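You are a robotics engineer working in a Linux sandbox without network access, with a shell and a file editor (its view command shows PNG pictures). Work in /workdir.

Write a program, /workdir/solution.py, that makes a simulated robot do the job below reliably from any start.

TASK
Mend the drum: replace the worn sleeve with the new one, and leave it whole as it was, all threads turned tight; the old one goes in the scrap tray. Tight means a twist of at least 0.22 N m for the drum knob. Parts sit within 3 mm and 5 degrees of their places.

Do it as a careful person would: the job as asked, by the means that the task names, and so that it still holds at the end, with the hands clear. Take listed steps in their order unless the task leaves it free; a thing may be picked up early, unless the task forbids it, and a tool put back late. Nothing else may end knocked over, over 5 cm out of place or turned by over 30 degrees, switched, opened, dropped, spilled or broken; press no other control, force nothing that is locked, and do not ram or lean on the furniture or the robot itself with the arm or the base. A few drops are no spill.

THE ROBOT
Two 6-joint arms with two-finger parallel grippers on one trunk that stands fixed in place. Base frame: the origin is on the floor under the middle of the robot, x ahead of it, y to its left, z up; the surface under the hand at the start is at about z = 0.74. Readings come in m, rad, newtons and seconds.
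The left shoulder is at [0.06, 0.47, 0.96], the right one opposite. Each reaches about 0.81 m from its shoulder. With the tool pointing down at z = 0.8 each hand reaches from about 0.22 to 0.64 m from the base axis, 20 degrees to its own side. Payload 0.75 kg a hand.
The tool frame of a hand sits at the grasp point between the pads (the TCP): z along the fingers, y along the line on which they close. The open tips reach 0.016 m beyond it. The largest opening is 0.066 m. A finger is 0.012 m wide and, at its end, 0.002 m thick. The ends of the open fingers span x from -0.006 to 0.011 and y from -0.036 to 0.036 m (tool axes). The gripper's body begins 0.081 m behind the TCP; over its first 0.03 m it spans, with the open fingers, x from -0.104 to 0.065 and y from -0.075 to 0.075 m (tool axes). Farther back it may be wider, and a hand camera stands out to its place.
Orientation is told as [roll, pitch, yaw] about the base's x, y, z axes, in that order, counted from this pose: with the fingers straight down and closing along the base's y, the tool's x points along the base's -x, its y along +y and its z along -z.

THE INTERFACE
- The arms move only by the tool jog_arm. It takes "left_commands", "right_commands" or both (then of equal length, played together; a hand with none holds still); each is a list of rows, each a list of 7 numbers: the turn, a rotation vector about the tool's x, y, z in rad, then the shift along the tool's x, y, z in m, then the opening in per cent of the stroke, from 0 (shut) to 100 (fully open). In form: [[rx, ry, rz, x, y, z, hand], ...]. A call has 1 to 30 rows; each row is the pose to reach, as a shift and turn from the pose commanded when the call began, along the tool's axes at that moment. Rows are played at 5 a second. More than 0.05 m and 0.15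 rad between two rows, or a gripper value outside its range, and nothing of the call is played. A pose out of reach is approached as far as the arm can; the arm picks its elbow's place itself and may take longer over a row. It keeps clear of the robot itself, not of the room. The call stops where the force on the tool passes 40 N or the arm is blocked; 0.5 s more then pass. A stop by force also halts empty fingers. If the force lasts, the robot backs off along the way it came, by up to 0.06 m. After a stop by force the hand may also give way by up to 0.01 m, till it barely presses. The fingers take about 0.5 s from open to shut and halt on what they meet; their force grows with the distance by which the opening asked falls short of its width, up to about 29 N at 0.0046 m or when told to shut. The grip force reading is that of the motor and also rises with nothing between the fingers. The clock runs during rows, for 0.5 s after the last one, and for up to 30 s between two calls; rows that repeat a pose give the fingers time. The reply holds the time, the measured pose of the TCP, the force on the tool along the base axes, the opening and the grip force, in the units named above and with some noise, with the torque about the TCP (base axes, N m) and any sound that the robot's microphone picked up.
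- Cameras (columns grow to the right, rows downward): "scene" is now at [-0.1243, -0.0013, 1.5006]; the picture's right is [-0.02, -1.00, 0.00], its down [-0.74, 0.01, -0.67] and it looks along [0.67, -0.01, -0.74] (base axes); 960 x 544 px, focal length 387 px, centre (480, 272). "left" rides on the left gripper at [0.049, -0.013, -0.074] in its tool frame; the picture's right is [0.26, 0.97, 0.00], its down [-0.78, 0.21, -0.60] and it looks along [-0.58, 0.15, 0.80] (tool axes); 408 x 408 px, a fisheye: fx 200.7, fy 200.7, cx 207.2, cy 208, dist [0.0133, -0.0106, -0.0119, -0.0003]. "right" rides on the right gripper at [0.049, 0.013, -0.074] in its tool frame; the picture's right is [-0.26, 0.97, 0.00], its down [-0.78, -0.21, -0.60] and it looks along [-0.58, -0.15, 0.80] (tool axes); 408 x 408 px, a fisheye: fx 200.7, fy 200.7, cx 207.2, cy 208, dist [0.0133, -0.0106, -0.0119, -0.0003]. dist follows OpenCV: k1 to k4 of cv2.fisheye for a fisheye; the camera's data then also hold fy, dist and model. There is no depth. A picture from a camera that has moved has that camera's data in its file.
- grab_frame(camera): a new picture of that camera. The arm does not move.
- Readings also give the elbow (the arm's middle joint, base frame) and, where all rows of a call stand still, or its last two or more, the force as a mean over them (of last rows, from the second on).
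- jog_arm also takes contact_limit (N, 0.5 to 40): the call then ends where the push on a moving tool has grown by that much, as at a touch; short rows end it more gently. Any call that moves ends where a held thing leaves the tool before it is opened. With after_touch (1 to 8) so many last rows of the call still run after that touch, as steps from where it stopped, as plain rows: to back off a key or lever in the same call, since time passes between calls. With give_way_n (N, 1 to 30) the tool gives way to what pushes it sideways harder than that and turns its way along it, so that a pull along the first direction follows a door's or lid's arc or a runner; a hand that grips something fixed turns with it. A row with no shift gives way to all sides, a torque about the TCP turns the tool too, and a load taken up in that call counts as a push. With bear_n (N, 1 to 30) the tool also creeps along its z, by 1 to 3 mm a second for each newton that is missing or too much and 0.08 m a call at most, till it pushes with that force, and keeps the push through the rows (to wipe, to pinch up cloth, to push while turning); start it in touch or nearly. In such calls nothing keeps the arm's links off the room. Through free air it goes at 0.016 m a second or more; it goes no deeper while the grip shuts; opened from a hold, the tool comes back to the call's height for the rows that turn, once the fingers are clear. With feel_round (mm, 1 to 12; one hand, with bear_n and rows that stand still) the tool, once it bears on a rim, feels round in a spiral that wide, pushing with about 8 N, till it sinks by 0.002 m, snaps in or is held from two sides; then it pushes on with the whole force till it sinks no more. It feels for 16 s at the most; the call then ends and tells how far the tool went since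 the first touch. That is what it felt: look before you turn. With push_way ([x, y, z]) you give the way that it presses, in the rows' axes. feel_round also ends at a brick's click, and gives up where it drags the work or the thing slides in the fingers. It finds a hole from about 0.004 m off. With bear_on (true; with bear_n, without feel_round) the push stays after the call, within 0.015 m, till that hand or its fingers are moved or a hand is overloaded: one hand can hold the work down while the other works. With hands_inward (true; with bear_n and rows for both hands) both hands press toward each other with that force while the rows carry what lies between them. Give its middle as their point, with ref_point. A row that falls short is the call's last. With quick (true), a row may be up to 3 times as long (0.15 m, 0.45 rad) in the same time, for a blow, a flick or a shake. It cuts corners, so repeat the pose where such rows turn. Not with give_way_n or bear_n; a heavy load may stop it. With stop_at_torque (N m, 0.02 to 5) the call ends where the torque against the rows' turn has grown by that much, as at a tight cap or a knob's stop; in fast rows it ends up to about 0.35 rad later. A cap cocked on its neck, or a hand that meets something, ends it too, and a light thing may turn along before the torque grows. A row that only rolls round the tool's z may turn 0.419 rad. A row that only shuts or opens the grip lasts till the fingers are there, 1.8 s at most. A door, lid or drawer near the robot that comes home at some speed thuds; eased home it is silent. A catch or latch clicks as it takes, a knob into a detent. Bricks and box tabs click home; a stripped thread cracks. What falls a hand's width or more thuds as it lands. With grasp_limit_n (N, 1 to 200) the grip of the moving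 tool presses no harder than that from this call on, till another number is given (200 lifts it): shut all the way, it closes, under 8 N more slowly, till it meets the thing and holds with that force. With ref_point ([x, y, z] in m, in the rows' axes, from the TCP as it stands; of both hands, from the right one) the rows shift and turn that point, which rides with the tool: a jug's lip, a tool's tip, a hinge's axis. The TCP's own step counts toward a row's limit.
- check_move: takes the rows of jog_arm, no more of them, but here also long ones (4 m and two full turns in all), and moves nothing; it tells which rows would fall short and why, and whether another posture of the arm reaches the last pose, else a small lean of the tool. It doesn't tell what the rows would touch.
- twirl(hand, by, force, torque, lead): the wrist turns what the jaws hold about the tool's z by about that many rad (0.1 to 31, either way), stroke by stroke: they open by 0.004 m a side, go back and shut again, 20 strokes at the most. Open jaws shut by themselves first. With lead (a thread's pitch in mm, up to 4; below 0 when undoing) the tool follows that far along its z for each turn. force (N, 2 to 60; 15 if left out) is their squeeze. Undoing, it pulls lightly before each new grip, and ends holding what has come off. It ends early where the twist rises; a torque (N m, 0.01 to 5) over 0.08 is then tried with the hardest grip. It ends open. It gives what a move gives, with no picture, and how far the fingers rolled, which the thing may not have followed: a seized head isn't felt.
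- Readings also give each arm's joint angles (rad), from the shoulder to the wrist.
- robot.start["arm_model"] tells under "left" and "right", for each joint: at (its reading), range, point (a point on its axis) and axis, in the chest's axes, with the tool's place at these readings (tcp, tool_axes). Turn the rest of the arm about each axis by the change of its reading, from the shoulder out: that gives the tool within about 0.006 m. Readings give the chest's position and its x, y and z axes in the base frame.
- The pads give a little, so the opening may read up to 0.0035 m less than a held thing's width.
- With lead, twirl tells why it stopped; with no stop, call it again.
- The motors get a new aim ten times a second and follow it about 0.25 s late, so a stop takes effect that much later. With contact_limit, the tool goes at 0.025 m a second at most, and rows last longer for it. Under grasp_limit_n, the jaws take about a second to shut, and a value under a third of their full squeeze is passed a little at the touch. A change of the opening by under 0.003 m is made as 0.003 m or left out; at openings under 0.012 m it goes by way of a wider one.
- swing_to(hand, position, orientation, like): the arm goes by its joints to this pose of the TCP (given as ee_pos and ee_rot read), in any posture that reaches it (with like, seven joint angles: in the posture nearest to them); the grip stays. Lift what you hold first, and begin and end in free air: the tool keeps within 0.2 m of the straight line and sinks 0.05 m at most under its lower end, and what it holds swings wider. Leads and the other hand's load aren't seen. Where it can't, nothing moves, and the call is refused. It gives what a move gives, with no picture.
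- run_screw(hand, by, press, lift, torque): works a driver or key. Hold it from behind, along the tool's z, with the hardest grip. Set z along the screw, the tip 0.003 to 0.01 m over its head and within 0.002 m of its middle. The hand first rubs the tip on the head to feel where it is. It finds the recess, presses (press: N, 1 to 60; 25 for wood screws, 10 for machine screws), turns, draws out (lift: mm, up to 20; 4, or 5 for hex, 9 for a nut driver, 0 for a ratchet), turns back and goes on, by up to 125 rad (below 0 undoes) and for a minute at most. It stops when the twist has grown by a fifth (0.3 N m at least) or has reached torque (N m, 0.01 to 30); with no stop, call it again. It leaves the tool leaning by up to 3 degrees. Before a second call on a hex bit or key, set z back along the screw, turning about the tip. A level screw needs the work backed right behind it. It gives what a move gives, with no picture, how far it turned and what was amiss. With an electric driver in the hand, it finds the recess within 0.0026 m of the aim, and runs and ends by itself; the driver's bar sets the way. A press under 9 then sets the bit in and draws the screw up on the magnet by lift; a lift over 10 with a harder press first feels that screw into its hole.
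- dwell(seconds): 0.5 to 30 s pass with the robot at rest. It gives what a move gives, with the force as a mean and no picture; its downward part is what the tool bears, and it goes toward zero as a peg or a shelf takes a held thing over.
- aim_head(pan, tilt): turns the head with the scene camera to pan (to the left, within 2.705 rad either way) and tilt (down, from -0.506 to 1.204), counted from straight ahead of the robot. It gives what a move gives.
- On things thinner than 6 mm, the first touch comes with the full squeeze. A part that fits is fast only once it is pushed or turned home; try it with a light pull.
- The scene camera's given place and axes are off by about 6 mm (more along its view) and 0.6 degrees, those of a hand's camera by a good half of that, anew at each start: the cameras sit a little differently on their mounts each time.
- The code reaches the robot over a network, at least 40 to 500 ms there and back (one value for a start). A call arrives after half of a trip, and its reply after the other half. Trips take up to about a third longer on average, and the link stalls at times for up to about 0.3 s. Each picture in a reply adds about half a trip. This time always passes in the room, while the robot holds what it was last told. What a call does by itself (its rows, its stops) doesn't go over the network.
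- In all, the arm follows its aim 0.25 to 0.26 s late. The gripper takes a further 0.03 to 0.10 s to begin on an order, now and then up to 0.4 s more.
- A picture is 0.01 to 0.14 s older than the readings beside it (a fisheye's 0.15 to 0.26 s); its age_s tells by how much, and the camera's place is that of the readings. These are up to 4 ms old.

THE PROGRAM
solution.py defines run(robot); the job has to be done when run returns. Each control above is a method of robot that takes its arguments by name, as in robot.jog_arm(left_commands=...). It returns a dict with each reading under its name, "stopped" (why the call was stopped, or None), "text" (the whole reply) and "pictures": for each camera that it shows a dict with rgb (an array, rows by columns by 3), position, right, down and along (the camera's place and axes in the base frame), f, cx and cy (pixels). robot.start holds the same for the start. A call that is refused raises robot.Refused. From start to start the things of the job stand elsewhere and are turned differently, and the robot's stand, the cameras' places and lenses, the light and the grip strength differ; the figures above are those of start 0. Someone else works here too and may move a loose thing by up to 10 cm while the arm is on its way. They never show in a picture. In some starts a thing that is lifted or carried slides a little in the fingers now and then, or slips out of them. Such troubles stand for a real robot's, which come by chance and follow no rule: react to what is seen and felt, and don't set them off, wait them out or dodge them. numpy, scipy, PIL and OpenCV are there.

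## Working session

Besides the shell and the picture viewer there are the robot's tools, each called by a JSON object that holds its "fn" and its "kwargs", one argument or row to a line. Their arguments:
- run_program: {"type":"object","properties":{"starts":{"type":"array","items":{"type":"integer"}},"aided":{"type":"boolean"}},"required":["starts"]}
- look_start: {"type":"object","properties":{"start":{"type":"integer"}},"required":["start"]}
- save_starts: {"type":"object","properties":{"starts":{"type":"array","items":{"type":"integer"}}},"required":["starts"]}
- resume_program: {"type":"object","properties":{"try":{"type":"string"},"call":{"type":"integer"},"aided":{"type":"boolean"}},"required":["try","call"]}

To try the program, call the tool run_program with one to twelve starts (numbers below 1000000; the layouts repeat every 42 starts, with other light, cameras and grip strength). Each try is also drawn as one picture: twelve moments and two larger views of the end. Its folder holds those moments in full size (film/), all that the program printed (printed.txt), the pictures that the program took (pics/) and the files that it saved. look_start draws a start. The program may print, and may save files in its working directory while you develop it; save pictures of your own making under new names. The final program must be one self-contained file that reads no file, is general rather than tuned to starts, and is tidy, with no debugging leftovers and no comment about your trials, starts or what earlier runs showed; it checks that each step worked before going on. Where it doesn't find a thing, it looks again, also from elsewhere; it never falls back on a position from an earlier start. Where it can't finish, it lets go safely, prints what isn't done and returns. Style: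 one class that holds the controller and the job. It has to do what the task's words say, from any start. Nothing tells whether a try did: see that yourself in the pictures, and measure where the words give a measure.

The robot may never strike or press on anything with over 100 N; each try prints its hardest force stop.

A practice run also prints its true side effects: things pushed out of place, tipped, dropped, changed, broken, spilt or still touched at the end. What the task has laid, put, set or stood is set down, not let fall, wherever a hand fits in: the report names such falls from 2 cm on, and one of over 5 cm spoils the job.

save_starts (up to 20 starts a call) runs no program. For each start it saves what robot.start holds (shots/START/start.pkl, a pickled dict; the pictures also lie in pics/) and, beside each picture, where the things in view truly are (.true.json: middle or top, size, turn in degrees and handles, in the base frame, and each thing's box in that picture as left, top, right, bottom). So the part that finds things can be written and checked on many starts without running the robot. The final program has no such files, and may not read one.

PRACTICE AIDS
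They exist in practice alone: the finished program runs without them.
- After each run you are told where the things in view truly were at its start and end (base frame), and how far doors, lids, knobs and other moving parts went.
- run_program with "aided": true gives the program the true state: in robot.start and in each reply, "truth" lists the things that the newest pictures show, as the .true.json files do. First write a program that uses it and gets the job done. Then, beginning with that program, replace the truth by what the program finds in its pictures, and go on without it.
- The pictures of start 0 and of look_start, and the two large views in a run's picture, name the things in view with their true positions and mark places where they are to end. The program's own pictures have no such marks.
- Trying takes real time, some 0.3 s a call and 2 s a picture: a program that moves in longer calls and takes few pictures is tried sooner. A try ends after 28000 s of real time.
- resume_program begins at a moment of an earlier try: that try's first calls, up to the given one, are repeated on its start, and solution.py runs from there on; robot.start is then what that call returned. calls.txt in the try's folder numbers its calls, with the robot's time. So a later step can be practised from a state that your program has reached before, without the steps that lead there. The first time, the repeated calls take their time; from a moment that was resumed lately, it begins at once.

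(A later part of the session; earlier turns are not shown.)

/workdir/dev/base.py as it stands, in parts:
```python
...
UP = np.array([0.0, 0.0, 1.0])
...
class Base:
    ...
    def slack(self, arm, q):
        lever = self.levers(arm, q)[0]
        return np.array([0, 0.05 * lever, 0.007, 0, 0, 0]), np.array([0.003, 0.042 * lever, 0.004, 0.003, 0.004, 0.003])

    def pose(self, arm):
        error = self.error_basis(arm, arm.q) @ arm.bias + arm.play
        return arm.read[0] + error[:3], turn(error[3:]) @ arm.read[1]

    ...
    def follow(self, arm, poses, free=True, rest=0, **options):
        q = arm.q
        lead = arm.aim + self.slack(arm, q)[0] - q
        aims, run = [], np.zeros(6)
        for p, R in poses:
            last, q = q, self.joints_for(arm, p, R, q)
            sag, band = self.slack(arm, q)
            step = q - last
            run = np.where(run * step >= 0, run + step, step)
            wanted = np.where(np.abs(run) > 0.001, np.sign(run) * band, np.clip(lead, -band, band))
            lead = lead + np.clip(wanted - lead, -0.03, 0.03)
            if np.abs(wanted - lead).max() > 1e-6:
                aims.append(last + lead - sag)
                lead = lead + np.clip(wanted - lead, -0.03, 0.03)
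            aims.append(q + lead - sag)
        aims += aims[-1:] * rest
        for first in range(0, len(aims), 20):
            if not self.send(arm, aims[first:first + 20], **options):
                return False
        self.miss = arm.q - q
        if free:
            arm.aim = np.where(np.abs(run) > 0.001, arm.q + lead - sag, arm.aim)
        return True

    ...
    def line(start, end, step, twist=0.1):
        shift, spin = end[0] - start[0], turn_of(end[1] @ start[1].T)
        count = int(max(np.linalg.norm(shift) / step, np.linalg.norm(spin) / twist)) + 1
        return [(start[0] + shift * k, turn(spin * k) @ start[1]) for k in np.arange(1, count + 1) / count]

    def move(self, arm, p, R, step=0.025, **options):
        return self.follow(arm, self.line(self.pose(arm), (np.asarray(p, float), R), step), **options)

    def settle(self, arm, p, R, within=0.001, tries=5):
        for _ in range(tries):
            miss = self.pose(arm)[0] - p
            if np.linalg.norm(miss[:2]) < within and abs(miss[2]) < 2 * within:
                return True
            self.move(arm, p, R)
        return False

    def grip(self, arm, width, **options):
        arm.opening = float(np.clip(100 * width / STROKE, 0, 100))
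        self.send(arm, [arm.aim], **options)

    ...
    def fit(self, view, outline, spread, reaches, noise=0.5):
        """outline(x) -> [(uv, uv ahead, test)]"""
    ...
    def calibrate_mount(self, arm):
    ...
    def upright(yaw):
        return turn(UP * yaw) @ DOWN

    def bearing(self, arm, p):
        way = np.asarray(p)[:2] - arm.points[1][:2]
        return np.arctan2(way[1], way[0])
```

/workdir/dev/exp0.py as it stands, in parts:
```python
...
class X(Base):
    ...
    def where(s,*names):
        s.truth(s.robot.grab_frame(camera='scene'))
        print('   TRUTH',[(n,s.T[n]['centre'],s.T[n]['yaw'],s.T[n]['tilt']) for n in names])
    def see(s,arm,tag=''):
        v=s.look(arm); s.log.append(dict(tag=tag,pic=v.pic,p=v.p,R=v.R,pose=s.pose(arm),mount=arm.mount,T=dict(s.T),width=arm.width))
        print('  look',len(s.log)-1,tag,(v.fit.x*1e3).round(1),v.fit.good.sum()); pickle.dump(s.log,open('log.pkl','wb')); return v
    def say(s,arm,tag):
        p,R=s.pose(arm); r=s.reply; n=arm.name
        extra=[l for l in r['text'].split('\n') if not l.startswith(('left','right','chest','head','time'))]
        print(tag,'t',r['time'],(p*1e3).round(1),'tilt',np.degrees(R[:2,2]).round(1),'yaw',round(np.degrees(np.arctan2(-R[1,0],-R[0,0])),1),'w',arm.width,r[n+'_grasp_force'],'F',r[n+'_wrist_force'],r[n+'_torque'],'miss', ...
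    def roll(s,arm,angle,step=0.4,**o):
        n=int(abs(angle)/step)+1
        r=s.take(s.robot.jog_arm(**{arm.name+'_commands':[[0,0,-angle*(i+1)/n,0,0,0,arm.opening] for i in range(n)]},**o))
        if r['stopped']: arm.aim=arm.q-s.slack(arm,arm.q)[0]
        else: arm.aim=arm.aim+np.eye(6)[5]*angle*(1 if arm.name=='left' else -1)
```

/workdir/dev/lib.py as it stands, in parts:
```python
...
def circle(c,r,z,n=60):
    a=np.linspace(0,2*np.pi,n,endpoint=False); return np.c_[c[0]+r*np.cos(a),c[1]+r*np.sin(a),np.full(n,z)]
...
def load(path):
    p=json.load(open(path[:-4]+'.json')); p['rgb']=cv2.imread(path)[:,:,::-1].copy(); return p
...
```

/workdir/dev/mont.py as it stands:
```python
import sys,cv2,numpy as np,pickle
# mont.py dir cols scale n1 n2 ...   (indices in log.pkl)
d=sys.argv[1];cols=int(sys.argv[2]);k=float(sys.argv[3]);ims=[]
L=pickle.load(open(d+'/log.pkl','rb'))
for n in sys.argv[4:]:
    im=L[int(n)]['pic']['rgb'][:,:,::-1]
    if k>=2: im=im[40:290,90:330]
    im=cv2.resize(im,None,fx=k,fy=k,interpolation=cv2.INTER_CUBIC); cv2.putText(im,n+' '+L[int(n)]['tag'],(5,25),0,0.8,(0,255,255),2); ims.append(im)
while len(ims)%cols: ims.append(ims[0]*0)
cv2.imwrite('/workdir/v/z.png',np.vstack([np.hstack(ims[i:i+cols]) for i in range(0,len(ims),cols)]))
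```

{"fn": "run_program", "kwargs": {
  "starts": [0,10,15,24],
  "aided": true
}}

```text
start 0: the program ran to its end; ended at 277 s after 202 calls; force stops 0; side effects: none; picture: runs/007_start0/film.png
truly, at the start (base frame, m): drum setting post middle [0.355, 0.092, 0.816], turned -106.0 degrees; wide steel flange middle [0.355, 0.092, 0.779], turned -106.0 degrees; new sleeve middle [0.487, 0.281, 0.769], turned -104.0 degrees; blue fine sleeve middle [0.355, 0.092, 0.839], turned -106.0 degrees; thick alloy flange middle [0.355, 0.092, 0.864], turned -106.0 degrees; drum knob middle [0.355, 0.092, 0.88], turned -106.0 degrees; worn sleeve middle [0.355, 0.092, 0.801], turned -106.0 degrees; scrap tray top [0.486, -0.165, 0.754], turned -88.0 degrees; scrap tray middle [0.486, -0.165, 0.764], turned -88.0 degrees; sanding drum parts board middle [0.416, 0.082, 0.745], turned -88.0 degrees
truly, at the end (base frame, m): drum setting post middle [0.355, 0.092, 0.816], turned -106.0 degrees; wide steel flange middle [0.355, 0.092, 0.779], turned -106.0 degrees; new sleeve middle [0.487, 0.281, 0.769], turned -104.0 degrees; blue fine sleeve middle [0.355, 0.092, 0.839], turned -106.0 degrees; thick alloy flange middle [0.355, 0.092, 0.864], turned -106.0 degrees; drum knob middle [0.355, 0.092, 0.88], turned -106.0 degrees; worn sleeve middle [0.355, 0.092, 0.801], turned -106.0 degrees; scrap tray top [0.486, -0.165, 0.754], turned -88.0 degrees; scrap tray middle [0.486, -0.165, 0.764], turned -88.0 degrees; sanding drum leaflet middle [0.773, -0.096, 0.873], turned -84.0 degrees

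start 10: the program ran to its end; ended at 251 s after 202 calls; force stops 0; side effects: none; picture: runs/007_start10/film.png
truly, at the start (base frame, m): drum setting post middle [0.499, 0.081, 0.816], turned -67.0 degrees; wide steel flange middle [0.499, 0.081, 0.779], turned -67.0 degrees; new sleeve middle [0.458, 0.265, 0.769], turned -44.0 degrees; blue fine sleeve middle [0.499, 0.081, 0.839], turned -67.0 degrees; thick alloy flange middle [0.499, 0.081, 0.864], turned -67.0 degrees; drum knob middle [0.499, 0.081, 0.88], turned -67.0 degrees; worn sleeve middle [0.499, 0.081, 0.801], turned -67.0 degrees; scrap tray top [0.466, -0.14, 0.754], turned -92.0 degrees; scrap tray middle [0.466, -0.14, 0.764], turned -92.0 degrees; sanding drum parts board middle [0.413, 0.111, 0.745], turned -92.0 degrees; sanding drum leaflet middle [0.729, 0.024, 0.873], turned -92.0 degrees
truly, at the end (base frame, m): drum setting post middle [0.499, 0.081, 0.816], turned -67.0 degrees; wide steel flange middle [0.499, 0.081, 0.779], turned -67.0 degrees; new sleeve middle [0.458, 0.265, 0.769], turned -44.0 degrees; blue fine sleeve middle [0.499, 0.081, 0.839], turned -67.0 degrees; thick alloy flange middle [0.499, 0.081, 0.864], turned -67.0 degrees; drum knob middle [0.499, 0.081, 0.88], turned -67.0 degrees; worn sleeve middle [0.499, 0.081, 0.801], turned -67.0 degrees; scrap tray top [0.466, -0.14, 0.754], turned -92.0 degrees; scrap tray middle [0.466, -0.14, 0.764], turned -92.0 degrees; sanding drum leaflet middle [0.729, 0.024, 0.873], turned -92.0 degrees

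start 15: the program ran to its end; ended at 279 s after 202 calls; force stops 0; side effects: none; picture: runs/007_start15/film.png
truly, at the start (base frame, m): drum setting post middle [0.413, 0.06, 0.816], turned -70.0 degrees; wide steel flange middle [0.413, 0.06, 0.779], turned -70.0 degrees; new sleeve middle [0.576, 0.078, 0.769], turned -40.0 degrees; blue fine sleeve middle [0.413, 0.06, 0.839], turned -70.0 degrees; thick alloy flange middle [0.413, 0.06, 0.864], turned -70.0 degrees; drum knob middle [0.413, 0.06, 0.88], turned -70.0 degrees; worn sleeve middle [0.413, 0.06, 0.801], turned -70.0 degrees; scrap tray top [0.532, -0.176, 0.754], turned -90.0 degrees; scrap tray middle [0.532, -0.176, 0.764], turned -90.0 degrees; sanding drum parts board middle [0.471, 0.073, 0.745], turned -90.0 degrees
truly, at the end (base frame, m): drum setting post middle [0.413, 0.06, 0.816], turned -70.0 degrees; wide steel flange middle [0.413, 0.06, 0.779], turned -70.0 degrees; new sleeve middle [0.576, 0.078, 0.769], turned -40.0 degrees; blue fine sleeve middle [0.413, 0.06, 0.839], turned -70.0 degrees; thick alloy flange middle [0.413, 0.06, 0.864], turned -70.0 degrees; drum knob middle [0.413, 0.06, 0.88], turned -70.0 degrees; worn sleeve middle [0.413, 0.06, 0.801], turned -70.0 degrees; scrap tray top [0.532, -0.176, 0.754], turned -90.0 degrees; scrap tray middle [0.532, -0.176, 0.764], turned -90.0 degrees; sanding drum parts board middle [0.471, 0.073, 0.745], turned -90.0 degrees

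start 24: the program ran to its end; ended at 342 s after 202 calls; force stops 0; side effects: none; picture: runs/007_start24/film.png
truly, at the start (base frame, m): drum setting post middle [0.478, 0.08, 0.816], turned -34.0 degrees; wide steel flange middle [0.478, 0.08, 0.779], turned -34.0 degrees; new sleeve middle [0.573, 0.242, 0.769], turned -31.0 degrees; blue fine sleeve middle [0.478, 0.08, 0.839], turned -34.0 degrees; thick alloy flange middle [0.478, 0.08, 0.864], turned -34.0 degrees; drum knob middle [0.478, 0.08, 0.88], turned -34.0 degrees; worn sleeve middle [0.478, 0.08, 0.801], turned -34.0 degrees; scrap tray top [0.523, -0.142, 0.754], turned -91.0 degrees; scrap tray middle [0.523, -0.142, 0.764], turned -91.0 degrees; sanding drum parts board middle [0.468, 0.109, 0.745], turned -91.0 degrees
truly, at the end (base frame, m): drum setting post middle [0.478, 0.08, 0.816], turned -34.0 degrees; wide steel flange middle [0.478, 0.08, 0.779], turned -34.0 degrees; new sleeve middle [0.573, 0.242, 0.769], turned -31.0 degrees; blue fine sleeve middle [0.478, 0.08, 0.839], turned -34.0 degrees; thick alloy flange middle [0.478, 0.08, 0.864], turned -34.0 degrees; drum knob middle [0.478, 0.08, 0.88], turned -34.0 degrees; worn sleeve middle [0.478, 0.08, 0.801], turned -34.0 degrees; scrap tray top [0.523, -0.142, 0.754], turned -91.0 degrees; scrap tray middle [0.523, -0.142, 0.764], turned -91.0 degrees
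```

```bash
cd /workdir; cat > /tmp/c.py <<'E'
import pickle,numpy as np,cv2
np.set_printoptions(suppress=True,linewidth=200,precision=1)
im=np.full((900,1500,3),255,np.uint8);cols=[(0,0,255),(255,0,0),(0,150,0),(0,0,0)]
for si,s in enumerate((0,10,15,24)):
  O=pickle.load(open(f'/workdir/runs/007_start{s}/log.pkl','rb'))
  for h in('left','right'):
    o=[x for x in O if x[0]==h]
    dq=np.array([x[2]-x[1] for x in o]);E=np.array([x[2]-x[4] for x in o])*1e3;lev=np.array([x[8] for x in o]);n=np.array([x[5] for x in o]);da=np.array([x[4]-x[3] for x in o]);Fz=np.array([x[9][2] for x in o])
    txt=f'{s} {h[0]} '
    for j in range(6):
        for sg in(1,-1):
            m=(dq[:,j]*sg>.004)&(da[:,j]*sg>0)
            txt+=f' j{j}{"+" if sg>0 else "-"} {E[m,j].mean():.0f}~{E[m,j].std():.0f}'
            if j in(1,2,4):
                k={1:0,2:1,4:2}[j]
                for l,e,v in zip(lev[m,0],E[m,j],np.abs(da[m,j])/n[m]):
                    cv2.circle(im,(int(k*500+(l-.25)*1400),int(330-e*5)),3,cols[si],-1 if sg>0 else 1)
                    cv2.circle(im,(int(k*500+20+np.sqrt(v)*1200),int(780-e*5)),3,cols[si],-1 if sg>0 else 1)
    print(txt, 'creep',np.abs(dq[1::11]).mean(0)*1e3)
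for y in(330,780):
    for g in range(-20,61,10): cv2.line(im,(0,y-g*5),(1500,y-g*5),(200,200,200) if g else (0,0,0))
cv2.imwrite('/workdir/v/z.png',im)
E
python3 /tmp/c.py
```

```text
0 l  j0+ -6~4 j0- 4~3 j1+ 2~5 j1- 33~3 j2+ -5~5 j2- 15~6 j3+ nan~nan j3- nan~nan j4+ -3~5 j4- 7~4 j5+ 1~0 j5- -4~10 creep [1.7 1.7 3.  0.  1.  1.1]
0 r  j0+ -4~2 j0- 4~2 j1+ 1~4 j1- 33~6 j2+ -2~5 j2- 18~8 j3+ nan~nan j3- nan~nan j4+ -6~5 j4- 4~3 j5+ -1~0 j5- 6~0 creep [0.9 3.8 6.3 0.2 3.8 1. ]
10 l  j0+ -3~2 j0- 3~3 j1+ 3~6 j1- 37~13 j2+ -2~6 j2- 16~8 j3+ nan~nan j3- nan~nan j4+ -4~4 j4- 5~4 j5+ 2~0 j5- 0~4 creep [1.5 3.8 5.8 0.4 3.4 1.1]
10 r  j0+ -5~2 j0- 2~3 j1+ 2~3 j1- 34~4 j2+ -3~4 j2- 16~4 j3+ nan~nan j3- nan~nan j4+ -3~3 j4- 6~3 j5+ nan~nan j5- 0~4 creep [1.5 3.2 5.5 0.4 2.8 1.5]
15 l  j0+ -6~1 j0- 6~3 j1+ 0~3 j1- 34~2 j2+ -2~4 j2- 17~5 j3+ nan~nan j3- nan~nan j4+ -6~4 j4- 5~4 j5+ 7~0 j5- 2~0 creep [1.2 2.5 4.3 0.2 1.6 0.8]
15 r  j0+ -4~2 j0- 7~3 j1+ 3~3 j1- 28~9 j2+ -0~4 j2- 13~4 j3+ nan~nan j3- nan~nan j4+ -5~3 j4- 4~3 j5+ 5~3 j5- 2~5 creep [1.5 1.3 2.2 0.3 1.4 1.2]
24 l  j0+ -3~5 j0- 6~2 j1+ 3~5 j1- 28~10 j2+ -3~6 j2- 15~4 j3+ nan~nan j3- -2~0 j4+ -4~2 j4- 6~3 j5+ 7~0 j5- -2~6 creep [1.3 2.3 3.7 0.  1.9 0.9]
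24 r  j0+ -2~1 j0- 5~2 j1+ 2~3 j1- 30~9 j2+ -2~5 j2- 14~6 j3+ nan~nan j3- nan~nan j4+ -5~4 j4- 7~3 j5+ nan~nan j5- 10~0 creep [1.2 2.3 3.7 0.1 2.1 1.3]/tmp/c.py:13: RuntimeWarning: Mean of empty slice.
  txt+=f' j{j}{"+" if sg>0 else "-"} {E[m,j].mean():.0f}~{E[m,j].std():.0f}'
numpy/_core/_methods.py:144: RuntimeWarning: invalid value encountered in scalar divide
  ret = ret.dtype.type(ret / rcount)
numpy/_core/_methods.py:222: RuntimeWarning: Degrees of freedom <= 0 for slice
  ret = _var(a, axis=axis, dtype=dtype, out=out, ddof=ddof,
numpy/_core/_methods.py:180: RuntimeWarning: invalid value encountered in divide
  arrmean = um.true_divide(arrmean, div, out=arrmean,
numpy/_core/_methods.py:214: RuntimeWarning: invalid value encountered in scalar divide
  ret = ret.dtype.type(ret / rcount)
```

View /workdir/v/z.png

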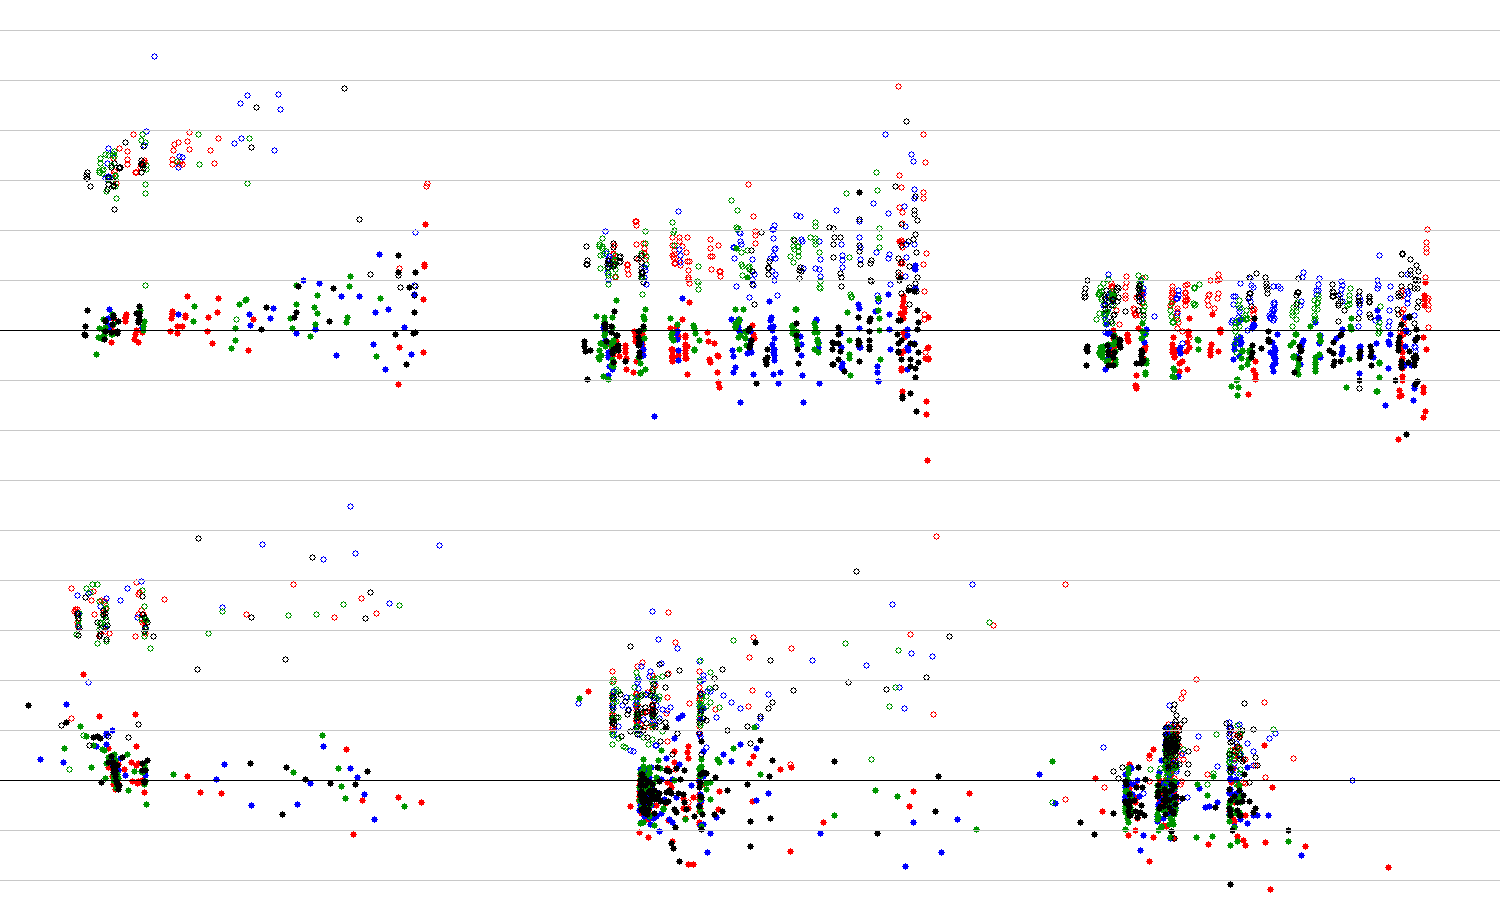

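```bash
cd /workdir; python3 - <<'E'
s=open('dev/base.py').read()
s=s.replace("np.array([0, 0.05 * lever, 0.007, 0, 0, 0]), np.array([0.003, 0.042 * lever, 0.004, 0.003, 0.004, 0.003])","np.array([0, 0.051 * lever, 0.006, 0, 0.001, 0]), np.array([0.004, 0.045 * lever, 0.007, 0.003, 0.004, 0.003])")
s=s.replace("arm.q + lead - sag, arm.aim)","(arm.aim + arm.q + lead - sag) / 2, arm.aim)")
open('dev/base.py','w').write(s)
s=open('dev/exp0.py').read()
s=s.replace("""print('   TRUTH',[(n,s.T[n]['centre'],s.T[n]['yaw'],s.T[n]['tilt']) for n in names])""","""print('   TRUTH',*[f"{n[-6:]} {s.T[n]['centre']} {s.T[n].get('yaw')} {s.T[n].get('tilt')};" for n in names])""")
s=s.replace("""print('  look',len(s.log)-1,tag,(v.fit.x*1e3).round(1),v.fit.good.sum());""","""tag and print('  look',len(s.log)-1,tag);""")
s=s.replace("""'F',r[n+'_wrist_force'],r[n+'_torque'],'miss',(getattr(s,'miss',np.zeros(1))*1e3).round(0),""","""'Fz',r[n+'_wrist_force'][2],'Tz',r[n+'_torque'][2],""").replace("'head','time'","'head','time','stops so'").replace("print(tag,'t',r['time'],","print(tag,")
open('dev/exp0.py','w').write(s)
E
cat > /tmp/e.py <<'E'
def run(robot):
    s=X(robot); L=s.arms['left']; Rr=s.arms['right']
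    s.calibrate_mount(L); s.see(L)
    s.move(Rr,[0.35,-0.4,1.08],s.upright(0))
    k=np.array(s.T['drum knob']['centre']); ky=np.radians(s.T['drum knob']['yaw'])
    b=s.bearing(L,k); y0=b-2.1; yaw=y0+(ky-y0+np.pi/6)%(np.pi/3)-np.pi/6; R=s.upright(yaw)
    at=lambda z,c=k:np.array([c[0],c[1],z])
    s.move(L,at(.98),s.upright(b)); s.see(L)
    s.move(L,at(.95),R); s.see(L)
    s.settle(L,at(.92),R); s.see(L)
    for i in range(14):
        k[:]=s.T['drum knob']['centre']; ky=np.radians(s.T['drum knob']['yaw']); R=s.upright(y0+(ky-y0+np.pi/6)%(np.pi/3)-np.pi/6)
        s.settle(L,at(k[2]+.011),R)
        s.grip(L,0); s.say(L,'grip')
        p,R1=s.pose(L); s.move(L,p-UP*(.008 if i==0 else .002),R1,step=.004,free=False)
        if i==0:
            s.say(L,'pressed')
            for j in range(4): s.roll(L,0.1,0.05); s.say(L,'crack')
            s.where('drum knob','drum setting post'); s.roll(L,3.79)
        else: s.roll(L,4.19)
        s.say(L,'rolled')
        if i>=3:
            p,R1=s.pose(L); s.move(L,p+UP*.005,R1,step=.004,free=False); s.say(L,'pulled')
            if s.pose(L)[0][2]>p[2]+.0025: s.where('drum knob','drum setting post'); break
            s.move(L,p-UP*.001,R1,free=False)
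        s.grip(L,.058); s.roll(L,-4.19); s.see(L); s.where('drum knob','drum setting post')
    else: return
    s.see(L,'off'); s.move(L,at(.93),s.pose(L)[1],step=.01); s.see(L,'knob up'); s.roll(L,-L.q[5]); s.see(L,'knob up')
    spots={'drum knob':(.29,.24),'thick alloy flange':(.39,.24),'blue fine sleeve':(.35,.34),'worn sleeve':(.49,.15)}
    def lay(n,z):
        c=spots[n]; R=s.upright(s.bearing(L,c)); s.move(L,at(.94,c),R); s.move(L,at(z+.03,c),R); s.see(L,'over mat'); s.move(L,at(z-.004,c),R,step=.006,free=False); s.say(L,'down'); s.where(n)
        s.grip(L,.066); s.move(L,at(z+.05,c),R,step=.01); s.see(L,n); s.move(L,at(.95,c),R); s.where(n)
    lay('drum knob',.772)
    R=s.upright(b)
    for n,z,z0 in(('thick alloy flange',.875,.859),('blue fine sleeve',.850,.82),('worn sleeve',.813,.782)):
        k[:]=s.T[n]['centre']
        s.move(L,at(.95),R); s.settle(L,at(.91),R); s.see(L,'before '+n); s.move(L,at(z),R,step=.01); s.settle(L,at(z),R); s.say(L,'at'); s.grip(L,0,grasp_limit_n=15); s.say(L,'grip'); s.see(L,'gripped')
        s.move(L,at(z+.03),R,step=.006,free=False); s.say(L,'lift'); s.move(L,at(.93),R,step=.01,free=False); s.say(L,'lift'); s.see(L,'lifted'); s.where(n,'drum setting post')
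        lay(n,z-z0+.75)
    s.move(L,at(.95),R); s.see(L,'bare'); s.settle(L,at(.91),R); s.see(L,'bare'); s.where(*s.T)
    print([(n,t.get('size')) for n,t in s.T.items()])
E
cat dev/base.py dev/exp0.py /tmp/e.py > solution.py
```

```text
(no output)
```

{"fn": "run_program", "kwargs": {
  "starts": [0],
  "aided": true
}}

```text
start 0: the program ran to its end; ended at 245 s after 199 calls; force stops 0; side effects: none; picture: runs/008_start0/film.png
truly, at the start (base frame, m): drum setting post middle [0.355, 0.092, 0.816], turned -106.0 degrees; wide steel flange middle [0.355, 0.092, 0.779], turned -106.0 degrees; new sleeve middle [0.487, 0.281, 0.769], turned -104.0 degrees; blue fine sleeve middle [0.355, 0.092, 0.839], turned -106.0 degrees; thick alloy flange middle [0.355, 0.092, 0.864], turned -106.0 degrees; drum knob middle [0.355, 0.092, 0.88], turned -106.0 degrees; worn sleeve middle [0.355, 0.092, 0.801], turned -106.0 degrees; scrap tray top [0.486, -0.165, 0.754], turned -88.0 degrees; scrap tray middle [0.486, -0.165, 0.764], turned -88.0 degrees; sanding drum parts board middle [0.416, 0.082, 0.745], turned -88.0 degrees
truly, at the end (base frame, m): drum setting post middle [0.352, 0.093, 0.816], turned -108.0 degrees; wide steel flange middle [0.352, 0.093, 0.779], turned -108.0 degrees; rubber drum core middle [0.352, 0.093, 0.82], turned -107.0 degrees; new sleeve middle [0.487, 0.281, 0.769], turned -104.0 degrees; blue fine sleeve middle [0.35, 0.34, 0.769], turned -80.0 degrees; thick alloy flange middle [0.392, 0.239, 0.755], turned -89.0 degrees; drum knob middle [0.292, 0.24, 0.761], turned 15.0 degrees; worn sleeve middle [0.491, 0.151, 0.769], turned -91.0 degrees; scrap tray top [0.486, -0.165, 0.754], turned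 -88.0 degrees; sanding drum parts board middle [0.417, 0.082, 0.745], turned -88.0 degrees; scrap tray middle [0.486, -0.165, 0.764], turned -88.0 degrees
1, 0.24, 0.756] -89.0 0;
  look 22 thick alloy flange
   TRUTH flange [0.392, 0.239, 0.755] -89.0 0;
  look 23 before blue fine sleeve
at [352.5  91.5 850.7] tilt [-0.  -0.2] yaw -51.8 w 0.0655 0.0 Fz 6.5 Tz -0.06 
grip [352.2  91.8 847.3] tilt [-0.1 -0.2] yaw -51.6 w 0.049 14.1 Fz 9.5 Tz 0.04 
  look 24 gripped
lift [351.3  92.5 879.1] tilt [0.1 0.2] yaw -52.1 w 0.0486 13.0 Fz -10.5 Tz -0.01 
lift [352.3  92.1 929.5] tilt [0.  0.1] yaw -52.1 w 0.0486 13.8 Fz -9.6 Tz 0.03 
  look 25 lifted
   TRUTH sleeve [0.353, 0.094, 0.922] -107.0 0; g post [0.352, 0.093, 0.816] -108.0 0;
  look 26 over mat
down [350.6 340.3 777.2] tilt [-0.1  0. ] yaw -24.6 w 0.0486 13.7 Fz 12.9 Tz 0.07 
   TRUTH sleeve [0.35, 0.34, 0.769] -80.0 0;
  look 27 blue fine sleeve
   TRUTH sleeve [0.35, 0.34, 0.769] -80.0 0;
  look 28 before worn sleeve
at [351.8  93.1 812.2] tilt [-0.1 -0. ] yaw -52.0 w 0.0658 0.1 Fz 1.3 Tz -0.01 
grip [351.3  93.7 812.2] tilt [-0.4  0.2] yaw -51.7 w 0.0486 13.6 Fz 1.1 Tz -0.01 
  look 29 gripped
lift [351.   92.7 842.7] tilt [0.  0.3] yaw -52.3 w 0.0486 13.6 Fz -9.2 Tz 0.06 
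lift [352.9  93.9 930.1] tilt [ 0.2 -0.1] yaw -52.2 w 0.0486 13.2 Fz -9.6 Tz 0.0 
  look 30 lifted
   TRUTH sleeve [0.354, 0.094, 0.919] -107.0 0; g post [0.352, 0.093, 0.816] -108.0 0;
  look 31 over mat
down [491.2 150.9 780.8] tilt [-0.2  0. ] yaw -36.6 w 0.049 13.8 Fz 10.4 Tz 0.06 
   TRUTH sleeve [0.491, 0.151, 0.769] -91.0 0;
  look 32 worn sleeve
   TRUTH sleeve [0.491, 0.151, 0.769] -91.0 0;
  look 33 bare
  look 34 bare
   TRUTH g post [0.352, 0.093, 0.816] -108.0 0; flange [0.352, 0.093, 0.779] -108.0 0; sleeve [0.487, 0.281, 0.769] -104.0 0; sleeve [0.35, 0.34, 0.769] -80.0 0; flange [0.392, 0.239, 0.755] -89.0 0; m knob [0.292, 0.24, 0.761] 15.0 0; sleeve [0.491, 0.151, 0.769] -91.0 0; p tray [0.486, -0.165, 0.764] -88.0 0;  board [0.417, 0.082, 0.745] -88.0 0; m core [0.352, 0.093, 0.82] -107.0 0; -shirt [0.762, 0.379, 0.784] None None; eaflet [0.773, -0.096, 0.873] -84.0 0;
[('drum setting post', [0.124, 0.124, 0.132]), ('wide steel flange', [0.06, 0.06, 0.006]), ('new sleeve', [0.051, 0.051, 0.038]), ('blue fine sleeve', [0.051, 0.051, 0.038]), ('thick alloy flange', [0.054, 0.054, 0.01]), ('drum knob', [0.042, 0.036, 0.023]), ('worn sleeve', [0.051, 0.051, 0.038]), ('scrap tray', [0.12, 0.1, 0.028]), ('sanding drum parts board', [0.68, 0.33, 0.01]), ('rubber drum core', [0.046, 0.046, 0.077]), ('blue work t-shirt', None), ('sanding drum leaflet', [0.42, 0.193, 0.265])]
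```

```bash
cd /workdir; cat runs/008_start0/printed.txt | cut -c1-200 | head -52
```

```text
mount [ 0.7 -0.4  1.2 -2.5  1.4 -1. ] 1.0
grip [355.2  93.2 891.2] tilt [-0.1 -0. ] yaw -165.7 w 0.0353 29.7 Fz -0.3 Tz 0.01 
pressed [355.4  93.2 891.2] tilt [ 0.2 -0.2] yaw -165.7 w 0.0353 29.0 Fz 17.0 Tz -0.01 
crack [355.5  93.3 891. ] tilt [ 0.3 -0.4] yaw -160.5 w 0.0353 29.1 Fz 22.0 Tz -0.12 
crack [355.5  93.4 890.9] tilt [ 0.3 -0.3] yaw -154.6 w 0.0353 28.8 Fz 18.6 Tz -0.08 
crack [355.2  93.2 890.8] tilt [ 0.4 -0.4] yaw -149.1 w 0.0353 28.7 Fz 17.9 Tz -0.12 
crack [355.1  93.3 890.8] tilt [ 0.3 -0.3] yaw -143.4 w 0.0353 28.7 Fz 12.9 Tz -0.05 
   TRUTH m knob [0.355, 0.092, 0.88] -83.0 0; g post [0.355, 0.092, 0.816] -106.0 0;
rolled [353.5  91.3 890.6] tilt [ 0.1 -0.9] yaw 73.7 w 0.0353 29.0 Fz 15.1 Tz 0.01 
   TRUTH m knob [0.356, 0.092, 0.881] 134.0 0; g post [0.356, 0.092, 0.816] -106.0 0;
grip [355.7  92.4 892.5] tilt [0.  0.3] yaw -166.1 w 0.0353 28.8 Fz -8.3 Tz 0.13 
rolled [353.9  90.3 892.7] tilt [ 0.4 -0.2] yaw 72.5 w 0.0353 29.0 Fz 13.4 Tz -0.06 
   TRUTH m knob [0.356, 0.092, 0.882] 12.0 0; g post [0.356, 0.092, 0.816] -106.0 0;
grip [356.7  92.1 893.4] tilt [-0.4  0. ] yaw -167.9 w 0.0353 28.9 Fz -2.9 Tz -0.02 
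rolled [354.3  89.8 893.4] tilt [-0.3 -0.4] yaw 71.2 w 0.0353 28.9 Fz 11.4 Tz -0.02 
   TRUTH m knob [0.356, 0.092, 0.883] -109.0 0; g post [0.356, 0.092, 0.816] -106.0 0;
grip [356.2  92.  893.7] tilt [-0.1 -0.3] yaw -168.7 w 0.0353 29.3 Fz 1.8 Tz -0.09 
rolled [355.4  91.  894. ] tilt [-0.1 -0.7] yaw 70.4 w 0.0353 29.4 Fz 15.7 Tz -0.04 
pulled [355.2  90.9 894. ] tilt [-0.2 -0.6] yaw 70.6 w 0.0353 28.6 Fz -13.3 Tz 0.03 
   TRUTH m knob [0.356, 0.092, 0.884] 130.0 0; g post [0.356, 0.092, 0.816] -105.0 0;
grip [356.1  91.7 893.9] tilt [-0.1  0.1] yaw -170.3 w 0.0353 29.2 Fz -0.1 Tz 0.1 
rolled [355.3  90.6 894.1] tilt [ 0.1 -0.1] yaw 68.6 w 0.0353 29.1 Fz 14.1 Tz -0.06 
pulled [355.1  90.6 894.1] tilt [ 0.  -0.1] yaw 68.8 w 0.0353 28.7 Fz -13.5 Tz 0.04 
   TRUTH m knob [0.356, 0.091, 0.885] 9.0 0; g post [0.356, 0.091, 0.816] -106.0 0;
grip [355.6  91.4 894.7] tilt [-0.3  0. ] yaw -171.0 w 0.0353 29.4 Fz 0.1 Tz -0.09 
rolled [355.8  91.2 895. ] tilt [-0.1 -0.1] yaw 68.4 w 0.0353 28.5 Fz 14.5 Tz -0.05 
pulled [354.6  92.3 895.5] tilt [-0.6  0.3] yaw 68.9 w 0.0353 29.2 Fz -18.5 Tz 0.03 
   TRUTH m knob [0.354, 0.092, 0.886] -112.0 0; g post [0.354, 0.092, 0.816] -107.0 0;
grip [353.4  91.9 896.9] tilt [-0.1  0. ] yaw -171.5 w 0.0353 29.3 Fz -3.8 Tz 0.0 
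rolled [354.8  93.  897.4] tilt [0.3 0. ] yaw 67.6 w 0.0353 28.7 Fz 13.4 Tz -0.13 
pulled [352.3  93.8 897.8] tilt [-0.2  0.6] yaw 67.9 w 0.0353 29.2 Fz -21.3 Tz 0.07 
   TRUTH m knob [0.352, 0.093, 0.887] 127.0 0; g post [0.352, 0.093, 0.816] -107.0 0;
grip [352.9  93.  900. ] tilt [-0.  -0.2] yaw -173.2 w 0.0353 28.9 Fz 0.2 Tz 0.0 
rolled [352.3  92.2 900.3] tilt [-0.1 -0.5] yaw 66.1 w 0.0353 29.1 Fz 12.3 Tz -0.02 
pulled [351.   92.7 900.3] tilt [-0.4 -0.4] yaw 66.4 w 0.0353 29.5 Fz -16.7 Tz 0.06 
   TRUTH m knob [0.352, 0.093, 0.888] 6.0 0; g post [0.352, 0.093, 0.816] -108.0 0;
grip [352.3  92.9 899.3] tilt [0.1 0.2] yaw -174.0 w 0.0353 28.9 Fz -5.7 Tz -0.05 
rolled [351.4  92.4 899.8] tilt [0.2 0.1] yaw 65.1 w 0.0353 29.3 Fz 14.7 Tz -0.1 
pulled [351.   92.4 899.9] tilt [0.1 0.1] yaw 65.5 w 0.0353 28.9 Fz -18.0 Tz 0.04 
   TRUTH m knob [0.352, 0.093, 0.889] -115.0 0; g post [0.352, 0.093, 0.816] -108.0 0;
grip [352.5  93.2 901.4] tilt [ 0.1 -0.3] yaw -174.8 w 0.0353 28.8 Fz -1.9 Tz 0.08 
rolled [351.1  91.8 900.8] tilt [-0.  -0.6] yaw 64.1 w 0.0353 28.9 Fz 8.2 Tz -0.01 
pulled [351.   92.1 904.9] tilt [-0.1 -0.7] yaw 64.5 w 0.0353 29.1 Fz -10.2 Tz 0.02 
   TRUTH m knob [0.352, 0.093, 0.893] 125.0 0; g post [0.352, 0.093, 0.816] -108.0 0;
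  look 13 off
  look 14 knob up
  look 15 knob up
  look 16 over mat
down [291.  239.5 772.3] tilt [ 0.2 -0.3] yaw -44.9 w 0.0353 29.2 Fz 20.9 Tz 0.01 
   TRUTH m knob [0.292, 0.24, 0.761] 15.0 0;
  look 17 drum knob
   TRUTH m knob [0.292, 0.24, 0.761] 15.0 0;
```

```bash
cd /workdir; sed -n 53,64p runs/008_start0/printed.txt; python3 dev/mont.py runs/008_start0 4 2 15 17 18 20 22 23 25 27 28 30 32 34
```

```text
  look 18 before thick alloy flange
at [351.6  93.4 875.7] tilt [0.2 0. ] yaw -52.2 w 0.0661 0.1 Fz -2.2 Tz 0.06 
grip [351.2  93.3 875.7] tilt [ 0.3 -0.1] yaw -52.6 w 0.0528 13.3 Fz 0.1 Tz -0.03 
  look 19 gripped
lift [351.3  93.6 904.6] tilt [-0.   0.1] yaw -52.2 w 0.0525 12.6 Fz -10.8 Tz -0.02 
lift [351.3  93.5 929.6] tilt [0.  0.1] yaw -51.9 w 0.0525 12.3 Fz -10.6 Tz -0.04 
  look 20 lifted
   TRUTH flange [0.353, 0.094, 0.918] -105.0 0; g post [0.352, 0.093, 0.816] -108.0 0;
  look 21 over mat
down [390.4 239.8 768. ] tilt [0.1 0.1] yaw -35.8 w 0.0525 12.9 Fz 20.3 Tz -0.07 
   TRUTH flange [0.391, 0.24, 0.756] -89.0 0;
  look 22 thick alloy flange
```

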